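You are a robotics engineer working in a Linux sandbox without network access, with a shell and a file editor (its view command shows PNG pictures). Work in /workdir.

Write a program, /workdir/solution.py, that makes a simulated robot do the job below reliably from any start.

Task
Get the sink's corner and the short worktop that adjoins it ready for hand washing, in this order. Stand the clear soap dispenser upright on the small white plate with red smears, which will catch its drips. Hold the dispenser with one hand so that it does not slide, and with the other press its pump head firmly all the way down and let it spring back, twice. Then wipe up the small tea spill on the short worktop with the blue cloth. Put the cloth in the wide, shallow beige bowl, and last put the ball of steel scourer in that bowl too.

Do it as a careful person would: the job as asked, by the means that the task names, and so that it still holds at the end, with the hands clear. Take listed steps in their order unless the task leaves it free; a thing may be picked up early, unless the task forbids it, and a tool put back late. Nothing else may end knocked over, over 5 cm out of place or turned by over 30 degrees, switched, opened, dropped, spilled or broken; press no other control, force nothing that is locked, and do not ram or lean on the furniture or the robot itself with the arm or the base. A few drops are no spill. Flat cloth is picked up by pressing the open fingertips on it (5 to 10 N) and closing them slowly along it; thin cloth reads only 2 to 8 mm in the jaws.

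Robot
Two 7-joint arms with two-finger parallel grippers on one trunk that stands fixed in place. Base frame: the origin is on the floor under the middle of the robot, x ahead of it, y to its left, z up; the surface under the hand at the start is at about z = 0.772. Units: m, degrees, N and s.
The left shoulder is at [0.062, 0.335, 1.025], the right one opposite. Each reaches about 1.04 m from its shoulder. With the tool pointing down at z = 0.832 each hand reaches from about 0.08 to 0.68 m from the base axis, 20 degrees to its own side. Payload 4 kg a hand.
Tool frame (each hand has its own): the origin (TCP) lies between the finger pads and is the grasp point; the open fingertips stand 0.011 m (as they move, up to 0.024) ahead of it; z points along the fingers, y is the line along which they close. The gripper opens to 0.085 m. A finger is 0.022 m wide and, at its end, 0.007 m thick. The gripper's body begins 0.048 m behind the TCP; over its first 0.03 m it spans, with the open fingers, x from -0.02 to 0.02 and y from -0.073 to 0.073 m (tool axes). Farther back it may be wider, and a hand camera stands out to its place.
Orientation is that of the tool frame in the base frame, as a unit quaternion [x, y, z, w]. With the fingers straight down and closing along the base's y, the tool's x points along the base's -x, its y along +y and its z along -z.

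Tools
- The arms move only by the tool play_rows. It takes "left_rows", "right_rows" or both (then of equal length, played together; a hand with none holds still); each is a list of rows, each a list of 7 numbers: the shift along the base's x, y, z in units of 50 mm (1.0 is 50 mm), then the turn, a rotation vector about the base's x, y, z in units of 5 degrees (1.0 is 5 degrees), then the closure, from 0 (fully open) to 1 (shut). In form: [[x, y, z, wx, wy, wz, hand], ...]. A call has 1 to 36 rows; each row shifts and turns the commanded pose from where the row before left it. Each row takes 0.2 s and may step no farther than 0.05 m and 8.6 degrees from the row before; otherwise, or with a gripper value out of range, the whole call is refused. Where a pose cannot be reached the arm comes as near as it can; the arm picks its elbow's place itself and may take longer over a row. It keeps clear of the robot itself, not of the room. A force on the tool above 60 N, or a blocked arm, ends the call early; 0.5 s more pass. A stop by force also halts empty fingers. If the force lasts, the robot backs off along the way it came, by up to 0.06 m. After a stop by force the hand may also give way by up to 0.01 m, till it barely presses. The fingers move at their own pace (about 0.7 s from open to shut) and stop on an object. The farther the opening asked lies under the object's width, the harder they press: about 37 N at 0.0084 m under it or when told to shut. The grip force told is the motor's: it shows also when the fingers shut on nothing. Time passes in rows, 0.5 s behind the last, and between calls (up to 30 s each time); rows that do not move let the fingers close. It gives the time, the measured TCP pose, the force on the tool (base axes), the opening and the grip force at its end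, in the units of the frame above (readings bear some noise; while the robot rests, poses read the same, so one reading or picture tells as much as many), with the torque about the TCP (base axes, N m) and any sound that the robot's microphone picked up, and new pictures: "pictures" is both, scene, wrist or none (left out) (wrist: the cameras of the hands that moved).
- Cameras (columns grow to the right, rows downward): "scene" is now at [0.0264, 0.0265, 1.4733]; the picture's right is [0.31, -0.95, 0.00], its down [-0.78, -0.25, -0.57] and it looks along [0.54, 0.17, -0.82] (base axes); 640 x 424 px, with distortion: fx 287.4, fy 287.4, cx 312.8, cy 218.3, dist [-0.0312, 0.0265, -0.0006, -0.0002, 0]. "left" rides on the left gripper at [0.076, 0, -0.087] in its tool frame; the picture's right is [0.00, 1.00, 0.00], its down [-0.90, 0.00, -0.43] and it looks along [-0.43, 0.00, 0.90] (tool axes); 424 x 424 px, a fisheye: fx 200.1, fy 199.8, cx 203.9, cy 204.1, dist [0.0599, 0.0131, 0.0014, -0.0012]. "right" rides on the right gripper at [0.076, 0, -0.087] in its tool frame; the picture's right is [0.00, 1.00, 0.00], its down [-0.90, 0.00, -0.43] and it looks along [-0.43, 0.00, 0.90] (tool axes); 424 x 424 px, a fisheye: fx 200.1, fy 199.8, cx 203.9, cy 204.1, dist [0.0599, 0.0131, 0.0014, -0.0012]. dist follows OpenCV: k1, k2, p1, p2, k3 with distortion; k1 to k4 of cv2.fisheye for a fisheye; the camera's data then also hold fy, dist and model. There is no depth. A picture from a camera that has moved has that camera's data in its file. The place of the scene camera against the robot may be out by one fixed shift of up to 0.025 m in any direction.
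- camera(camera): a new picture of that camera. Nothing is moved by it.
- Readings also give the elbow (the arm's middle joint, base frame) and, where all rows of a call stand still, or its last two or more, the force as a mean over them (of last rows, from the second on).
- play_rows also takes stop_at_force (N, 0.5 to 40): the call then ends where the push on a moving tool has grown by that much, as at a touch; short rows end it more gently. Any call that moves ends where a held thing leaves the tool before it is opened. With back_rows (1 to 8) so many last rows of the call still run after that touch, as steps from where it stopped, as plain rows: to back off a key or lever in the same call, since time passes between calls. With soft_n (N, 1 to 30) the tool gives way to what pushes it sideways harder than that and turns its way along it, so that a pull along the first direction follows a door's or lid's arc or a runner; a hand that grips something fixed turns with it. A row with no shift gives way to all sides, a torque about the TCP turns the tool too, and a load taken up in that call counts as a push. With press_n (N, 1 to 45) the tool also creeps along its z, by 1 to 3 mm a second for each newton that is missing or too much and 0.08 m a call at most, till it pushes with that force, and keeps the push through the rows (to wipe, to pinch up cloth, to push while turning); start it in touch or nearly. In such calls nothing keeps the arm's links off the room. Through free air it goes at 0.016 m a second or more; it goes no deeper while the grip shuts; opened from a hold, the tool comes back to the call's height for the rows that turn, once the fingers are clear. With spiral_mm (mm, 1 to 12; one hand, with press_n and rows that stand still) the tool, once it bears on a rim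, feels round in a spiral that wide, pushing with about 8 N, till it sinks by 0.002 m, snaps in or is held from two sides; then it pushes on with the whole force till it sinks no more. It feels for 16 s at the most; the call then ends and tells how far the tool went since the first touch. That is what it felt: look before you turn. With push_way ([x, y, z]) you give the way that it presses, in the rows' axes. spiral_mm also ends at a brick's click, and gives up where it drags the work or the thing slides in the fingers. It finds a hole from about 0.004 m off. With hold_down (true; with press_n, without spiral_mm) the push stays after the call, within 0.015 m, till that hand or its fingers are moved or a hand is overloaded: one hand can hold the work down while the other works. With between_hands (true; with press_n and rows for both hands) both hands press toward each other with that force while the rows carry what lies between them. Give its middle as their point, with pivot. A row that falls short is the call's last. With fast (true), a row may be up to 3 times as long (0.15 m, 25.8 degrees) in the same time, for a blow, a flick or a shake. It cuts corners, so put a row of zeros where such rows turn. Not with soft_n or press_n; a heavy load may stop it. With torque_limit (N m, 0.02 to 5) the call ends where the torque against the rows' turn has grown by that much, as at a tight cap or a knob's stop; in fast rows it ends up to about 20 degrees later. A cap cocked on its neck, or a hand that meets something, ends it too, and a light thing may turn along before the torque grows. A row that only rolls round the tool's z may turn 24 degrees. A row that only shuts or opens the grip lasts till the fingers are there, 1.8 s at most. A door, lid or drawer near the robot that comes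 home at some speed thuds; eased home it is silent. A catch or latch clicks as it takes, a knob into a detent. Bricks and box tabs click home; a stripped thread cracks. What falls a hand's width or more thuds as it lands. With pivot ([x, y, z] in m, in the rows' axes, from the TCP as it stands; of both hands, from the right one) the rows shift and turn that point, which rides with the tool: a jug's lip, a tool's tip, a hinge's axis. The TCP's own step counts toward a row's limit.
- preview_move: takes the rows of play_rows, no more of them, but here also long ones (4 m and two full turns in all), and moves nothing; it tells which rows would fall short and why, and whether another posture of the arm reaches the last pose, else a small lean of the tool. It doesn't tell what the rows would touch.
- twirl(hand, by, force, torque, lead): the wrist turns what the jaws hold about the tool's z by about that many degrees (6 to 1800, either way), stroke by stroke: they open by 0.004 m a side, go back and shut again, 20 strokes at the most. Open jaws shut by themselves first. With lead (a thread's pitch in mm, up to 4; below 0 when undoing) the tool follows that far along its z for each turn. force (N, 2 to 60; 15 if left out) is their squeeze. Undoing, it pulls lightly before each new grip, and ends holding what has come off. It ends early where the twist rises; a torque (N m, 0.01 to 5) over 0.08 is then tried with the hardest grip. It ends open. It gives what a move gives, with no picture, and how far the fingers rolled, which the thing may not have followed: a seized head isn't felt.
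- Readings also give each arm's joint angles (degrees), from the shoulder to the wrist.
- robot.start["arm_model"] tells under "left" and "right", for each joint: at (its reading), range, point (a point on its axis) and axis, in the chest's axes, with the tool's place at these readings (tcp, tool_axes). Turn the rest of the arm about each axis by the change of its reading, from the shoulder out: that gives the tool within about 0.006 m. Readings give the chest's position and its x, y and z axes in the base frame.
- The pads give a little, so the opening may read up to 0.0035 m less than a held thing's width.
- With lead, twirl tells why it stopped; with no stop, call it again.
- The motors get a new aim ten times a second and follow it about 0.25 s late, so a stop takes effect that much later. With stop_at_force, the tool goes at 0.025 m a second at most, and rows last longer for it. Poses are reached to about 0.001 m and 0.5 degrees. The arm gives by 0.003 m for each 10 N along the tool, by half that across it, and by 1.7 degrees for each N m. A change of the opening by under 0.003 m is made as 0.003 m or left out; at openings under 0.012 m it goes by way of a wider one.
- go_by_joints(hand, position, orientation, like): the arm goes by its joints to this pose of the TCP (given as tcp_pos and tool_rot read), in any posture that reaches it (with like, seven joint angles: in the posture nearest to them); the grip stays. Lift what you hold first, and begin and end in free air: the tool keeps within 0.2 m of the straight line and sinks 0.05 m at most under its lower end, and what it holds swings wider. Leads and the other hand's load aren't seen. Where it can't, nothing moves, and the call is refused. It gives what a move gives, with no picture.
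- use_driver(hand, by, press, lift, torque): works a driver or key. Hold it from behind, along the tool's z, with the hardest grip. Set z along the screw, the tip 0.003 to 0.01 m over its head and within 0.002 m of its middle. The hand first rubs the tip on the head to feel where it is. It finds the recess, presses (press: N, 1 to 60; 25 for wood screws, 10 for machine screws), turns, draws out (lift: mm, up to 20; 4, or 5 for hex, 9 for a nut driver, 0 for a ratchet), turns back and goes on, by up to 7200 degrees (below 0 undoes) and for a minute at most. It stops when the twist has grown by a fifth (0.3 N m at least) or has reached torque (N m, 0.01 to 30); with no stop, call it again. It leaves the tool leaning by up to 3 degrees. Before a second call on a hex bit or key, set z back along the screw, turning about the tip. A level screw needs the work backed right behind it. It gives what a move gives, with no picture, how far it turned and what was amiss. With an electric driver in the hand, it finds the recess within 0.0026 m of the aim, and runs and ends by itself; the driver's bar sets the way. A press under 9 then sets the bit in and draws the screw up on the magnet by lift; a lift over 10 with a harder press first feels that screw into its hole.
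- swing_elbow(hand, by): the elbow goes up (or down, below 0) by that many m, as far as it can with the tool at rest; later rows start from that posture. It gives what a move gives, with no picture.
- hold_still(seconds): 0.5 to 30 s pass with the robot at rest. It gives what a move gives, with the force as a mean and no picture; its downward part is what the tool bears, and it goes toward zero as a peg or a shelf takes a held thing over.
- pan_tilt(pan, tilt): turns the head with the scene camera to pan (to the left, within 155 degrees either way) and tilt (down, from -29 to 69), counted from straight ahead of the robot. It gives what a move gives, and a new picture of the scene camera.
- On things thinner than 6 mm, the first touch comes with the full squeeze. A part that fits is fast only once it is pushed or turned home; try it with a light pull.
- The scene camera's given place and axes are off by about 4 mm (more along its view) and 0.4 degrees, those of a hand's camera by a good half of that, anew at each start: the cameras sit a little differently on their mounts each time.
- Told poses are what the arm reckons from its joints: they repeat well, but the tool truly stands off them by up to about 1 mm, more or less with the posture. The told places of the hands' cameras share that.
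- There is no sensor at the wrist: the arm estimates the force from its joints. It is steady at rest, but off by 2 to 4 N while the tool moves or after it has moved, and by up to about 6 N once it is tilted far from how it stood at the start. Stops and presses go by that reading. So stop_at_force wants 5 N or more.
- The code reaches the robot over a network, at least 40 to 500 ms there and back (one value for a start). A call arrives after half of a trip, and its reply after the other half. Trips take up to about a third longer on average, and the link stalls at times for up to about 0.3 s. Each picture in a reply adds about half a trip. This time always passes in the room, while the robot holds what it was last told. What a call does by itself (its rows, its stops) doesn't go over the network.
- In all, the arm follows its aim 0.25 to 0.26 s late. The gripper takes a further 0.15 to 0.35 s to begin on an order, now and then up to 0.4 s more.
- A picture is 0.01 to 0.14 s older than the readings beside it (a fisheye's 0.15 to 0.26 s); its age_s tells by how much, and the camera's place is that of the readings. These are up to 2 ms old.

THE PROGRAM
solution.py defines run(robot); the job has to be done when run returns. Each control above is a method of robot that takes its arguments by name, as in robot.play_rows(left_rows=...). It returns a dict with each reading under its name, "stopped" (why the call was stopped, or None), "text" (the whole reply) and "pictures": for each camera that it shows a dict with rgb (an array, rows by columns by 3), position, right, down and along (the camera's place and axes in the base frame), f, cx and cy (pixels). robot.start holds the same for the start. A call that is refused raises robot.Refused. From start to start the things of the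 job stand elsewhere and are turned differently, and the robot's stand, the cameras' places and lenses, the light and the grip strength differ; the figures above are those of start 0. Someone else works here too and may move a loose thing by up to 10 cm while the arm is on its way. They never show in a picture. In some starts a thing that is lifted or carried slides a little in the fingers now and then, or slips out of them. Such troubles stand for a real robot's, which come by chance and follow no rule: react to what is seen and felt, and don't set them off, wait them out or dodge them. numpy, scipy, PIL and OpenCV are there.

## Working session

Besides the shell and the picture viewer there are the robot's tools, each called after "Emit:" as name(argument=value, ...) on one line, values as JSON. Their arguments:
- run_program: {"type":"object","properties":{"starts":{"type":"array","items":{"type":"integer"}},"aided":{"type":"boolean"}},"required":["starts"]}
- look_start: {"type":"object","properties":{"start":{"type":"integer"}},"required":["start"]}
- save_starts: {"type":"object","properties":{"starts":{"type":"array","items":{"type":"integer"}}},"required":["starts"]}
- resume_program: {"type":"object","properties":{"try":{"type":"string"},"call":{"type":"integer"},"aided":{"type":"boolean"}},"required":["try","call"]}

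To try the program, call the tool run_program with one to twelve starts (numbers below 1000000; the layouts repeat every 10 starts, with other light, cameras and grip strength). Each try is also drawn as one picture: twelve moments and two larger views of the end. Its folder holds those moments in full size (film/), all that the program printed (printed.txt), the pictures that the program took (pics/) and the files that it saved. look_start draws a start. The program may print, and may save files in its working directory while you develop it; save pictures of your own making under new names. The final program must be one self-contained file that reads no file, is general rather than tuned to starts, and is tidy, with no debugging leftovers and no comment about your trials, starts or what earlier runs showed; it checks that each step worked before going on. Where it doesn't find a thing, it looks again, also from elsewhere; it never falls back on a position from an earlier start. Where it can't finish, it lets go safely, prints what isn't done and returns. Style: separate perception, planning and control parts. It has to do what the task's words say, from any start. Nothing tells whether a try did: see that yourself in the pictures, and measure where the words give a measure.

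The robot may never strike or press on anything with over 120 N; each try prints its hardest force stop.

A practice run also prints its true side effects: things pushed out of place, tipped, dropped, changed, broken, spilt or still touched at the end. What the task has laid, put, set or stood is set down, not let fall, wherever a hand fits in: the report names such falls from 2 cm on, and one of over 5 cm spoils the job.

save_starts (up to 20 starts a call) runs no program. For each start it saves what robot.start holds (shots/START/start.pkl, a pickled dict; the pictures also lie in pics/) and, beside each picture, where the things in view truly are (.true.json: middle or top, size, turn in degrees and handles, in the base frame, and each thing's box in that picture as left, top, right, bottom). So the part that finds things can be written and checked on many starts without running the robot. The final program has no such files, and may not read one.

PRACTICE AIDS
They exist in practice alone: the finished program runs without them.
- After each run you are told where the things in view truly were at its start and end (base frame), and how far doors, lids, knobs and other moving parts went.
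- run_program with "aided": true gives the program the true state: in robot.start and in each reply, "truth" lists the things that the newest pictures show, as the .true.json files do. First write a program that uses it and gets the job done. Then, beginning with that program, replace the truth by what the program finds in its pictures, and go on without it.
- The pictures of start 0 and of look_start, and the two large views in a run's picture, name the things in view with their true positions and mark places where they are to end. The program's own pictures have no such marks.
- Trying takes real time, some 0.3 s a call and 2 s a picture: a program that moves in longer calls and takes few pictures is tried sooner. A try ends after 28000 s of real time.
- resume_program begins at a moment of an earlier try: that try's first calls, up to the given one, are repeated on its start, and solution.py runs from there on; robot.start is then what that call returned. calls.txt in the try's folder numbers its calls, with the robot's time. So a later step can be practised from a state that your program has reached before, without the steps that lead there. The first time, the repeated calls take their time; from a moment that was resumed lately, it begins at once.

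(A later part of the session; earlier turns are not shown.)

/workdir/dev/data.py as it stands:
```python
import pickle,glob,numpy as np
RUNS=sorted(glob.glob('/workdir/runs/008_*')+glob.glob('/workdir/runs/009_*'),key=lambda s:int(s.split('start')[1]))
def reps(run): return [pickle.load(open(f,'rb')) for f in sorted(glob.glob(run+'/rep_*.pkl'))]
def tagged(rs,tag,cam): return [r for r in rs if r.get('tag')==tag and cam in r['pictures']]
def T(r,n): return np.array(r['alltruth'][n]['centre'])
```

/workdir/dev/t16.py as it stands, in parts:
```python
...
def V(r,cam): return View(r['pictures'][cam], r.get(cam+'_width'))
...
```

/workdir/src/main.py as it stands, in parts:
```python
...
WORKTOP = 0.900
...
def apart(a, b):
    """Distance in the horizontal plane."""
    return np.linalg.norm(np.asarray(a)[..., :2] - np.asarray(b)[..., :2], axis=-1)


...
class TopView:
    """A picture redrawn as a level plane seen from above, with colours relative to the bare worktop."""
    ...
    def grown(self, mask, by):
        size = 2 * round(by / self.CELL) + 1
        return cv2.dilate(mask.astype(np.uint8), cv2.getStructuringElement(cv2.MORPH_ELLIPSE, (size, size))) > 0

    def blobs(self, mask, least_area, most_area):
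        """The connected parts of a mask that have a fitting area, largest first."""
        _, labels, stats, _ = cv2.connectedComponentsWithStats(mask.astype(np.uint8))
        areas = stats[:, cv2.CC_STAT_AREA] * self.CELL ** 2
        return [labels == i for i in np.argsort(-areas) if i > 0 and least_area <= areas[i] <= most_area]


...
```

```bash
        self.right.grip(0.0)
        self.bottle = at_height(self.bottle, floor)

    def carry_bottle_to_plate(self):
        """Carries it just over the rim in short stages, and measures after each how far it has slid down."""
        def hang():
            return self.right.pose.position[2] - self.bottle_in_hand()[2]

        carry = PLATE_RIM + 0.013
        first_hang, slid = hang(), 0.0
        goal_heading = self.reachable_heading(at_height(self.plate, PLATE_FLOOR), [])
        self.swing(at_height(self.bottle, carry), self.heading)
        for _ in range(25):
            now = hang() - first_hang
            gap = apart(self.bottle, self.plate)
            if now - slid > 0.003:
                slid = now
                if slid > 0.012 and gap > PLATE_RADIUS + BOTTLE_RADIUS + 0.01:
                    self.set_bottle_down(WORKTOP, slid)
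                    raise Mishap("the dispenser has slid down in the fingers")
                self.swing(at_height(self.bottle, carry + slid), self.heading)
            elif gap < 0.006:
                self.plate = self.search("plate", find_plate)
                if apart(self.bottle, self.plate) < 0.012:
                    self.set_bottle_down(PLATE_FLOOR, now)
                    return
            else:
                stage = max(0.035, gap - PLATE_RADIUS - BOTTLE_RADIUS - 0.015)
                share = 1.0 if gap < 0.05 else stage / gap
                self.bottle = self.bottle + share * (at_height(self.plate, self.bottle[2]) - self.bottle)
                self.swing(at_height(self.bottle, carry + slid), self.heading + share * (goal_heading - self.heading))
        raise Mishap("the dispenser does not get to the plate")

    def withdraw_right(self):
        self.right.grip(0.0)
        if self.heading is not None:
            self.heading = None
            self.right.shift(-0.11 * self.right.pose.rotation[:, 2], step=0.02)
        self.right.move(Pose(at_height(self.right.pose.position, OVER_BOTTLE), self.right.pose.rotation))
        self.right.move(RIGHT_LOOKOUTS[0])

    def stand_dispenser(self):
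        """Ends with the dispenser standing free on the plate and the open right hand round it."""
        self.plate = self.search("plate", find_plate)
        self.reach_round_bottle()
        self.bottle_in_hand()
        self.plate = self.search("plate", find_plate)
        if apart(self.bottle, self.plate) > 0.03:
            self.grip_bottle()
            self.carry_bottle_to_plate()
        self.bottle = at_height(self.bottle_in_hand(), PLATE_FLOOR)
        self.aim_nozzle()
        self.plate = self.search("plate", find_plate)
        if apart(self.bottle_in_hand(), self.plate) > 0.035:
            raise Mishap("the dispenser is not in the middle of the plate")

    def look_at_nozzle(self):
        """Looks down on the nozzle with the left camera, from more sides if its direction is not clear."""
        for dx, dy in ((0.0, 0.08), (0.11, 0.09), (0.07, 0.13)):
            point = at_height(self.bottle + (dx, dy, 0), OVER_BOTTLE + 0.01)
            pose = Pose(point, down_frame(easy_yaw(point), 8))
            if self.left.can_reach([pose]):
                self.left.move(pose)
                self.nozzle.add(self.left.look(), self.bottle)
                if self.nozzle.sure:
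                    return

    def aim_nozzle(self):
        """Turns the dispenser stroke by stroke till its drips would fall on the plate, not on the holding hand."""
        headings = [h for h in headings_at(self.bottle, 0) if self.right.can_reach([side_grasp(self.bottle, h)])]
        lowest, highest = min(headings + [self.heading]), max(headings + [self.heading])
        self.left.grip(1.0)
        for _ in range(9):
            self.swing(self.bottle, (lowest + highest) / 2)
            self.look_at_nozzle()
            stroke = nozzle_stroke(self.nozzle.azimuth, lowest, highest)
            if stroke is None:
                break
            self.swing(self.bottle, stroke[0])
            self.grip_bottle()
            self.swing(self.bottle + 0.003 * UP, self.heading)
            self.swing(self.bottle + 0.003 * UP, stroke[1])
            self.set_bottle_down(PLATE_FLOOR)
            self.bottle = at_height(self.bottle_in_hand(), PLATE_FLOOR)

    def pump_twice(self):
        if self.heading is None:
            self.stand_dispenser()
        self.grip_bottle()
        view = self.right.look()
        foot = self.bottle_in_hand(view)
        at_rest = pump_depth(view, foot)
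        self.bottle = at_height(foot, PLATE_FLOOR)
        head = self.bottle + BOTTLE_HEIGHT * UP
        yaw = easy_yaw(head) + 8
        frame = self.reachable_frame(head + FINGERTIP * UP, down_frames(head, [yaw, yaw + 20], [8, 16, 24], []), [0.05])
        above, just_above = (Pose(head + gap * UP - FINGERTIP * frame[:, 2], frame) for gap in (0.05, 0.008))
        self.left.grip(1.0)
        self.left.move(above)
        while self.presses < 2:
            self.left.move(just_above, step=0.015)
            self.left.press(24, rows=12)
            sunk = just_above.position[2] - 0.008 - self.left.pose.position[2]
            bottomed = self.left.push > 16 and abs(sunk - PUMP_TRAVEL) < 0.004
            if bottomed or pump_depth(self.right.look(), foot) - at_rest > PUMP_TRAVEL - 0.0015:
                self.presses += 1
            else:
                raise Mishap("the pump head did not go all the way down")
            self.left.move(above, step=0.015)
            if all(pump_depth(self.right.look(), foot) - at_rest > 0.003 for _ in range(4)):
                raise Mishap("the pump head did not spring back")
        self.travel(LEFT_LOOKOUTS[0])
        self.left.grip(0.0)
        self.withdraw_right()
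        self.check_dispenser()

    def check_dispenser(self):
        self.plate = self.search("plate", find_plate)
        self.bottle = self.search_bottle()
        if apart(self.bottle, self.plate) > 0.05:
            raise Mishap("the dispenser does not stand on the plate")

    # ---- the cloth and the scourer

    def look_over_worktop(self):
        self.bowl = self.search("bowl", find_bowl)
        self.plate = self.search("plate", find_plate)

    def take_cloth(self):
        def frames_for(cells):
            point = at_height(cells.mean(0), WORKTOP + 0.02)
            return down_frames(point, cloth_yaws(cells), [0, 10, 20], self.obstacles_round(point))

        self.look_over_worktop()
        cells = self.search("cloth", find_cloth)
        self.left.grip(0.47)
        grasp = self.home_in("cloth", find_cloth, cells, WORKTOP + 0.03, frames_for, [0.11, 0.06])
        in_bowl = apart(grasp.position, self.bowl) < BOWL_RADIUS
        self.left.move(Pose(grasp.position + (0.02 if in_bowl else 0) * UP, grasp.rotation), step=0.015)
        self.left.pinch(7)
        self.left.move(Pose(at_height(grasp.position, self.CLOTH_CARRY), grasp.rotation), step=0.015)
        self.still_holding("cloth")

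    def still_holding(self, name):
        if not self.left.holding:
            raise Mishap(f"the {name} is not in the fingers")

    def wipe_once(self, cells):
        yaw = easy_yaw(cells.mean(0)) + 5
        path = wiping_path(cells, yaw, self.dishes)
        start = at_height(path[0], WORKTOP + FINGERTIP + 0.009)
        frame = down_frame(yaw)
        self.travel(Pose(at_height(start, self.CLOTH_CARRY), frame))
        self.still_holding("cloth")
        self.left.move(Pose(start, frame), step=0.015)
        self.left.rub(path, 7)
        self.left.move(Pose(at_height(path[-1], self.CLOTH_CARRY), frame), step=0.02)
        self.still_holding("cloth")

    def traces_left(self):
        """Looks at the place of the spill from beyond it, where the hanging cloth does not hide it."""
        centre = self.spill.mean(0)
        for beyond, rise in ((0.11, 0.01), (0.13, 0.08)):
            yaw = easy_yaw(centre) + 15
            self.travel(Pose(at_height(centre, self.CLOTH_CARRY + rise) + beyond * bearing(yaw), down_frame(yaw)))
            view = self.left.look()
            plate = find_plate(view)
            self.plate = self.plate if plate is None else plate
            traces = find_traces(view, centre, self.dishes)
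            if traces is not None:
                return traces
        raise Mishap("the place of the spill is hidden")

    def wipe_spill(self):
        if self.spill is None:
            self.spill = self.search("spill", find_spill)
        self.take_cloth()
        traces = self.traces_left()
        for done in range(6):
            self.wipe_once(np.vstack([self.spill, traces]) if done < 2 else traces)
            traces = self.traces_left()
            if done > 0 and len(traces) == 0:
                return
        print("A mark near the spill does not come off with the cloth.")

    def set_in_bowl(self, name, carry, lowest, release):
        """Sets what the left hand holds down in the middle of the bowl, and returns a look from above."""
        def frames_for(bowl):
            return [down_frame(easy_yaw(bowl) + more) for more in (0, 20, 40)]

        over = self.home_in("bowl", find_bowl, self.bowl, carry, frames_for, [0.0])
        self.bowl = over.position[:2]
        self.left.move(over)
        self.still_holding(name)
        self.left.move(Pose(at_height(self.bowl, lowest + 0.015), over.rotation), step=0.015)
        self.left.lower_to_touch(lowest, step=0.003)
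        self.left.grip(release)
        self.left.move(Pose(at_height(self.bowl, BOWL_RIM + 0.15), over.rotation), step=0.02)
        view = self.left.look()
        bowl = find_bowl(view)
        self.bowl = self.search("bowl", find_bowl) if bowl is None else bowl
        return view

    def cloth_in_bowl(self, view):
        cells = find_cloth(view, BOWL_FLOOR + 0.012)
        return cells is not None and np.percentile(apart(cells, self.bowl), 98) < BOWL_RADIUS - 0.005

    def scourer_in_bowl(self, view):
        centre = find_scourer(view, self.plate, BOWL_FLOOR + 0.018)
        return centre is not None and apart(centre, self.bowl) < BOWL_RADIUS - 0.04

    def put_cloth_in_bowl(self):
        if not self.left.holding:
            self.take_cloth()
        view = self.set_in_bowl("cloth", self.CLOTH_CARRY, BOWL_FLOOR + FINGERTIP + 0.008, release=0.4)
        if not self.cloth_in_bowl(view):
            raise Mishap("the cloth does not lie inside the bowl")

    def take_scourer(self):
        def find(view):
            return find_scourer(view, self.plate)

        def frames_for(centre):
            point = at_height(centre, WORKTOP + 0.026)
            yaws = [max(easy_yaw(point) - 12, 0) + more for more in (0, 30, 60, 90)]
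            lean = np.clip(150 * (centre[0] - 0.55), 0, 22)
            return down_frames(point, yaws, [lean, lean + 10], self.obstacles_round(point))

        self.left.grip(0.0)
        centre = self.search("scourer", find, first=1)
        grasp = self.home_in("scourer", find, centre, WORKTOP + 0.026, frames_for, [0.11, 0.05])
        point = grasp.position - 0.013 * at_height(grasp.rotation[:, 2], 0)
        self.left.move(Pose(point, grasp.rotation), step=0.012)
        self.left.grip(1.0)
        if not 0.03 < self.left.opening < 0.07:
            raise Mishap("the fingers have not closed on the scourer")
        self.left.move(Pose(at_height(point - 0.06 * grasp.rotation[:, 2], self.SCOURER_CARRY), grasp.rotation), 0.015)
        self.still_holding("scourer")

    def put_scourer_in_bowl(self):
        self.take_scourer()
        view = self.set_in_bowl("scourer", self.SCOURER_CARRY, BOWL_FLOOR + 0.028, release=0.1)
        if not self.scourer_in_bowl(view):
            raise Mishap("the scourer does not lie inside the bowl")

    # ---- clearing the hands

    def let_go(self):
        """Sets down whatever the hands hold, where it is, and takes them up and away."""
        if self.left.holding:
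            self.left.lower_to_touch(WORKTOP + FINGERTIP + 0.002, step=0.004)
        self.left.grip(max(0.0, 0.6 - self.left.opening / 0.085))
        self.left.move(Pose(at_height(self.left.pose.position, OVER_BOTTLE + 0.02), self.left.pose.rotation), 0.02)
        self.left.move(LEFT_LOOKOUTS[0])
        if self.right.holding:
            self.right.lower_to_touch(WORKTOP + GRASP_HEIGHT)
        self.withdraw_right()


def run(robot):
    job = Job(robot)
    steps = [("get the hands ready", job.take_up_lookouts),
             ("stand the dispenser on the plate", job.stand_dispenser),
             ("press the pump twice", job.pump_twice),
             ("wipe up the spill", job.wipe_spill),
             ("put the cloth in the bowl", job.put_cloth_in_bowl),
             ("put the scourer in the bowl", job.put_scourer_in_bowl)]
    failures = 0
    while steps and failures < 6:
        try:
            steps[0][1]()
            steps, failures = steps[1:], 0
        except (Mishap, robot.Refused) as mishap:
            failures += 1
            print(f"Could not {steps[0][0]}: {mishap}.")
            try:
                job.let_go()
            except (Mishap, robot.Refused) as further:
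                print(f"Could not clear the hands: {further}.")
    print("Not done: " + "; ".join(name for name, _ in steps) + "." if steps else "The job is done.")
E
cat > dev/devtail.py <<'E'


# ===== development wrapper (not part of the final program) =====
import pickle as _pk, time as _time, traceback as _tb
_run = run
def run(robot):
    log = open('log.txt', 'w'); st = dict(t=0, n=0, truth={}, last=robot.start, calls=0)
    def L(*a): print('%6.1f c%d' % (st['t'], st['calls']), *a, file=log, flush=True)
    def fmt(o):
        if isinstance(o, np.ndarray) and o.ndim == 2: return 'cells%d@%s' % (len(o), o.mean(0).round(4) if len(o) else '')
        return o.round(4) if isinstance(o, np.ndarray) else o
    class Proxy:
        start = robot.start; Refused = robot.Refused
        def __getattr__(s, name):
            def call(**kw):
                r = getattr(robot, name)(**kw); st['calls'] += 1
                for t in r.get('truth', []) or []: st['truth'][t['name']] = t
                if 't' in r and 'left_tcp_pos' in r: st['t'] = r['t']; st['last'] = r
                if name == 'camera':
                    st['n'] += 1
                    _pk.dump(dict(st['last'], pictures=r['pictures'], truth=r.get('truth', []), alltruth=st['truth'], tag=st.get('tag')), open('rep_%03d.pkl' % st['n'], 'wb'))
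                    L('  pic', st['n'], kw['camera'], ' '.join('%s%s' % (t['name'].split()[-1][:4], t['centre']) + ('y%d' % (t['yaw'] - 61) if 'disp' in t['name'] else '') for t in r.get('truth', []) if 'pump' not in t['name'] and t['name'].split()[-1] in ('dispenser','plate','cloth','bowl','scourer')))
                elif name == 'preview_move':
                    if 'short' in r['text']: L('  preview', r['text'][:150])
                else:
                    h = 'left' if 'left_rows' in kw or kw.get('hand') == 'left' else 'right'
                    L('  ', h[0].upper(), len(kw.get(h + '_rows', [])), {k: v for k, v in kw.items() if k in ('press_n', 'stop_at_force')} or '', r[h + '_tcp_pos'], 'w', r[h + '_width'], 'F', r[h + '_contact_force'], 'q', [round(a) for a in r[h + '_joint angles']], r['stopped'] or '')
                return r
            return call
    g = globals()
    for name in [n for n in g if n.startswith('find_') or n in ('pump_depth', 'nozzle_stroke')]:
        def wrapf(f, name):
            def w(*a, **k):
                o = f(*a, **k); L(' ', name, fmt(o)); return o
            return w
        g[name] = wrapf(g[name], name)
    _add = NozzleVotes.add
    def add(s, *a):
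        b = s.votes.copy(); _add(s, *a); d = s.votes - b; L('  nozzle', s.AZIMUTHS[d.argmax()], round(d.max(), 2), '->', s.azimuth, s.sure)
    NozzleVotes.add = add
    for name in ['stand_dispenser', 'reach_round_bottle', 'carry_bottle_to_plate', 'aim_nozzle', 'pump_twice', 'wipe_spill', 'take_cloth', 'wipe_once', 'put_cloth_in_bowl', 'take_scourer', 'set_in_bowl', 'let_go']:
        def wrapm(f, name):
            def w(s, *a, **k):
                st['tag'] = name; L('==', name)
                try: return f(s, *a, **k)
                except Mishap as e: L('!! MISHAP', name, e); raise
            return w
        setattr(Job, name, wrapm(getattr(Job, name), name))
    try: _run(Proxy())
    except Exception: L(_tb.format_exc()); raise
    print('t', st['t'], 'pics', st['n'], 'calls', st['calls'])
E
cat > tools/mk.sh <<'E'
#!/bin/sh
cd /workdir && cat src/main.py dev/devtail.py > solution.py && python -m py_compile solution.py
E
chmod +x tools/mk.sh && tools/mk.sh && cat > dev/t16.py <<'E'
import sys,time; sys.path.insert(0,'dev'); sys.path.insert(0,'src')
from data import *
from main import *
import main
D='clear soap dispenser'
def foot(r): t=r['alltruth'][D]; return np.array([*t['centre'][:2],t['foot_top_z'][0]])
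def V(r,cam): return View(r['pictures'][cam], r.get(cam+'_width'))
if __name__=='__main__':
    R=[reps(run) for run in RUNS]
    def E(p,f): return '  -' if p is None else '%3.0f'%(1000*apart(p,f))
    for tag,cam,k in [('survey','right',0),('survey','right',1),('high','right',1),('pre2','right',1),('after','right',0),('after','left',0)]:
        print(tag,cam,[E(find_bottle(V(r,cam),(0.55,-0.15) if tag in('survey','after') else foot(r),0.3 if tag in('survey','after') else 0.13,T(r,'side plate')),foot(r)) for r in [tagged(rs,tag,cam)[k] for rs in R]])
    for tag,k in [('at',1),('lift',1),('over',0),('placed',0),('hold',0),('pressed',0)]:
        out=[]
        for rs in R:
            r=tagged(rs,tag,'right')[k]; f=foot(r); g=held_foot(Pose(np.array(r['right_tcp_pos']),Rotation.from_quat(r['right_tool_rot']).as_matrix()))
            p,s=BOTTLE_IN_HAND.fit(V(r,'right'),g,0.008,0.04,0.008); e=1000*(p-f); out.append('%2.0f,%2.0f,%4.1f/%.2f'%(e[0],e[1],e[2],s))
        print('%-7s'%tag,' '.join(out))
    print('absent',[round(BOTTLE_IN_HAND.fit(V(r,'right'),held_foot(Pose(np.array(r['right_tcp_pos']),Rotation.from_quat(r['right_tool_rot']).as_matrix())),0.008,0.04,0.008)[1],2) for rs in R for r in tagged(rs,'pre2','right')])
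    for tag,k in [('hold',0),('pressed',0),('released',0),('pressed',1)]:
        out=[]
        for rs in R:
            r=tagged(rs,'hold','right')[0]; p=find_bottle_in_hand(V(r,'right'),foot(r)); r=tagged(rs,tag,'right')[k]; out.append('%4.1f'%(1000*(pump_depth(V(r,'right'),p)-r['alltruth']['soap pump']['now'])))
        print('%-9s'%tag,' '.join(out))
    for tag in ['survey','after','spill','scsurvey']:
        print('spill',tag,[(lambda c:c is not None and (len(c),*(c.mean(0)-T(rs[3],'side plate')[:2]).round(2).tolist()))(find_spill(V(tagged(rs,tag,'left')[0],'left'))) for rs in R])
    for k in (0,1):
        out=[]
        for rs in R:
            r=tagged(rs,'wiped','left')[k]; c=find_spill(V(tagged(rs,'survey','left')[0],'left')).mean(0); t=find_traces(V(r,'left'),c,[Obstacle(T(r,'side plate')[:2],0.1,0),Obstacle(T(r,'pasta bowl')[:2],0.115,0)]); out.append(t is not None and len(t))
        print('traces',out)
    print(side_frame(75,35).round(2), down_frame(10,22).round(2))
E
python dev/t16.py; python -c "
exec(open('dev/lib0.py').read()); print(side_frame(75,35).round(2), down_frame(10,22).round(2))"
```

```text
survey right ['  2', '  5', '  4', '  1', '  2', '  1', '  2', '  5', '  4', '  4']
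survey right ['  1', '  2', '  3', '  2', '  6', '  2', '  6', '  5', '  6', '  1']
high right ['  4', '  3', '  2', '  3', '  3', '  0', '  1', '  3', '  2', '  1']
pre2 right ['  2', '  2', '  3', '  3', '  2', '  1', '  2', '  2', '  2', '  1']
after right ['  5', '  4', '  3', '  3', '  7', '  4', '  2', '  2', '  2', '  1']
after left ['  7', '  5', '  -', '  5', '  4', '  3', '  -', '  1', '  -', '  3']
at       1, 1,-2.5/0.41  0, 1,-0.9/0.46  0, 3,-1.9/0.48  2, 5,-2.8/0.39  1,-2, 3.8/0.48 -1,-2, 0.6/0.48 -0, 1,-0.4/0.47 -0, 1, 0.3/0.52 -1,-1,-0.7/0.42 -0, 0,-0.1/0.43
lift    -0, 1,-1.4/0.43  1, 0,-0.3/0.46 -1, 3,-0.7/0.47  1, 4,-2.3/0.44  0,-2, 4.5/0.50 -1,-1,-0.1/0.49 -0, 0,-0.0/0.48  0, 1, 0.1/0.51 -1,-2,-0.6/0.42  0,-1, 1.4/0.28
over     0,-0,-1.5/0.47  1, 1,-0.9/0.46 -2, 3,-1.3/0.46 -1, 3,-1.5/0.45  1,-2, 3.7/0.43  0,-2, 0.1/0.41  0,-0,-0.6/0.43 -2, 1, 1.1/0.45 -1,-0,-1.1/0.36 -1, 2,-0.6/0.29
placed   1,-0,-1.9/0.41  1, 0,-0.1/0.44 -2, 2,-1.5/0.45 -0, 3,-1.8/0.45  1,-2, 3.9/0.42  0,-3, 0.5/0.41 -0, 1,-0.7/0.39 -1, 3,-0.3/0.41 -2, 0,-1.1/0.36 -0, 1, 0.3/0.38
hold     1,-0,-1.6/0.43  0, 1,-0.7/0.45 -2, 2,-1.4/0.46 -1, 4,-1.8/0.43  1,-2, 4.0/0.39  0,-2, 0.2/0.40 -0, 1,-0.5/0.40 -1, 2,-0.2/0.42 -2, 0,-0.8/0.37 -0, 1, 0.0/0.43
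pressed  1, 0,-2.0/0.38  1, 1,-0.8/0.41 -2, 3,-1.5/0.43 -0, 4,-1.9/0.43  1,-2, 4.1/0.41  0,-2, 0.2/0.37 -0, 1,-1.0/0.38 -0, 1,-0.3/0.39 -2,-0,-0.9/0.30 -0, 1,-0.2/0.37
absent [np.float64(0.18), np.float64(0.15), np.float64(0.14), np.float64(0.24), np.float64(0.21), np.float64(0.12), np.float64(0.2), np.float64(0.16), np.float64(0.11), np.float64(0.11), np.float64(0.15), np.float64(0.12), np.float64(0.18), np.float64(0.17), np.float64(0.16), np.float64(0.12), np.float64(0.12), np.float64(0.13), np.float64(0.12), np.float64(0.14)]
hold      -0.2 -0.2 -0.2 -0.2  0.3  0.3  0.3  0.8  0.5  0.0
pressed   -0.2  0.0  0.0  0.3  0.0  0.3  1.0  0.3  0.5  0.3
released  -0.3 -0.2 -0.2 -0.2  0.2  0.1  0.7  0.8  0.7  0.2
pressed    0.0  0.3  0.0  0.3  0.0  0.3  1.5  0.5  0.5  0.3
spill survey [(689, 0.31, -0.32), (1404, 0.33, -0.33), (582, -0.04, 0.22), (599, -0.04, 0.23), (1338, 0.33, -0.33), (599, -0.04, 0.23), (1437, 0.33, -0.34), (472, -0.04, 0.23), (590, -0.04, 0.23), (604, -0.04, 0.23)]
spill after [(1303, 0.32, -0.32), (1378, 0.33, -0.33), (1093, 0.33, -0.34), (590, -0.04, 0.23), (584, -0.04, 0.23), (593, -0.04, 0.23), (1431, 0.33, -0.34), (467, -0.04, 0.23), (592, -0.04, 0.23), (461, -0.04, 0.23)]
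spill spill [(567, -0.04, 0.23), (599, -0.04, 0.23), (595, -0.04, 0.22), (594, -0.04, 0.23), (582, -0.04, 0.23), (598, -0.04, 0.23), (471, -0.04, 0.23), (474, -0.04, 0.23), (583, -0.04, 0.23), (485, -0.04, 0.23)]
spill scsurvey [(793, 0.38, -0.31), (569, 0.37, -0.31), (811, 0.38, -0.33), False, (776, 0.38, -0.32), False, (582, 0.38, -0.32), (587, 0.38, -0.32), (565, 0.38, -0.32), False]
traces [False, False, 95, 118, False, 64, False, 63, 80, 118]
traces [False, False, 0, 0, False, 0, False, 0, 0, 0]
[[ 0.15  0.97  0.21]
 [ 0.55 -0.26  0.79]
 [ 0.82  0.   -0.57]] [[-0.91 -0.17  0.37]
 [-0.16  0.98  0.07]
 [-0.37  0.   -0.93]]
[[ 0.15  0.97  0.21]
 [ 0.55 -0.26  0.79]
 [ 0.82  0.   -0.57]] [[-0.91 -0.17  0.37]
 [-0.16  0.98  0.07]
 [-0.37  0.   -0.93]]
```

```bash
cd /workdir && cat > dev/t17.py <<'E'
import sys; sys.path.insert(0,'dev')
from t16 import *
rows=[]
for run in RUNS:
    rs=reps(run); pl=T(rs[3],'side plate')[:2]
    for tag,cam in [('survey','left'),('after','left'),('scsurvey','left'),('cloth1','left'),('survey','right'),('end','left'),('over','left'),('bowl1','left')]:
        top=TopView(V(tagged(rs,tag,cam)[0],cam),WORKTOP); bare = top.seen & (np.abs(top.warmth) < 0.12) & (np.abs(top.bright) < 0.45)
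        for blob in top.blobs((top.warmth > 0.14) & (top.blue < -0.08), 0.0004, 0.01):
            around = top.grown(blob, 0.014) & ~top.grown(blob, 0.006); c=top.XY[blob].mean(0)
            rows.append((apart(c,pl+[-0.04,0.23])<0.03,bare[around].mean(),np.median(top.red[blob]),np.median(top.blue[blob]),np.percentile(top.warmth[blob],90),np.median(top.bright[blob])-np.median(top.bright[around]),*c))
a=np.array(rows); np.set_printoptions(linewidth=200,suppress=True)
print(a[a[:,0]==1].min(0).round(2),a[a[:,0]==1].max(0).round(2))
b=a[(a[:,0]==0)&(a[:,1]>0.5)]; print(len(b)); print(b[np.argsort(b[:,4])][:12].round(2))
E
python dev/t17.py
```

```text
[ 1.    0.82  0.06 -0.22  0.25 -0.36  0.36  0.1 ] [ 1.    1.    0.09 -0.15  0.33 -0.27  0.41  0.21]
81
[[ 0.    0.95  0.03 -0.18  0.25 -0.14  0.78 -0.42]
 [ 0.    0.97  0.03 -0.16  0.25 -0.16  0.85 -0.4 ]
 [ 0.    0.5   0.14 -0.13  0.29 -0.08  0.24  0.13]
 [ 0.    0.94  0.03 -0.22  0.31 -0.3   0.84 -0.39]
 [ 0.    0.73  0.03 -0.21  0.32 -0.3   0.84 -0.39]
 [ 0.    0.96  0.04 -0.21  0.34 -0.27  0.84 -0.39]
 [ 0.    0.94  0.03 -0.21  0.34 -0.23  0.83 -0.38]
 [ 0.    0.72  0.03 -0.23  0.36 -0.24  0.83 -0.38]
 [ 0.    0.52  0.18 -0.13  0.37 -0.18  0.24  0.26]
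 [ 0.    0.52  0.18 -0.13  0.37 -0.21  0.24  0.26]
 [ 0.    0.53  0.18 -0.13  0.37 -0.17  0.24  0.26]
 [ 0.    0.95  0.03 -0.23  0.38 -0.26  0.83 -0.38]]
```

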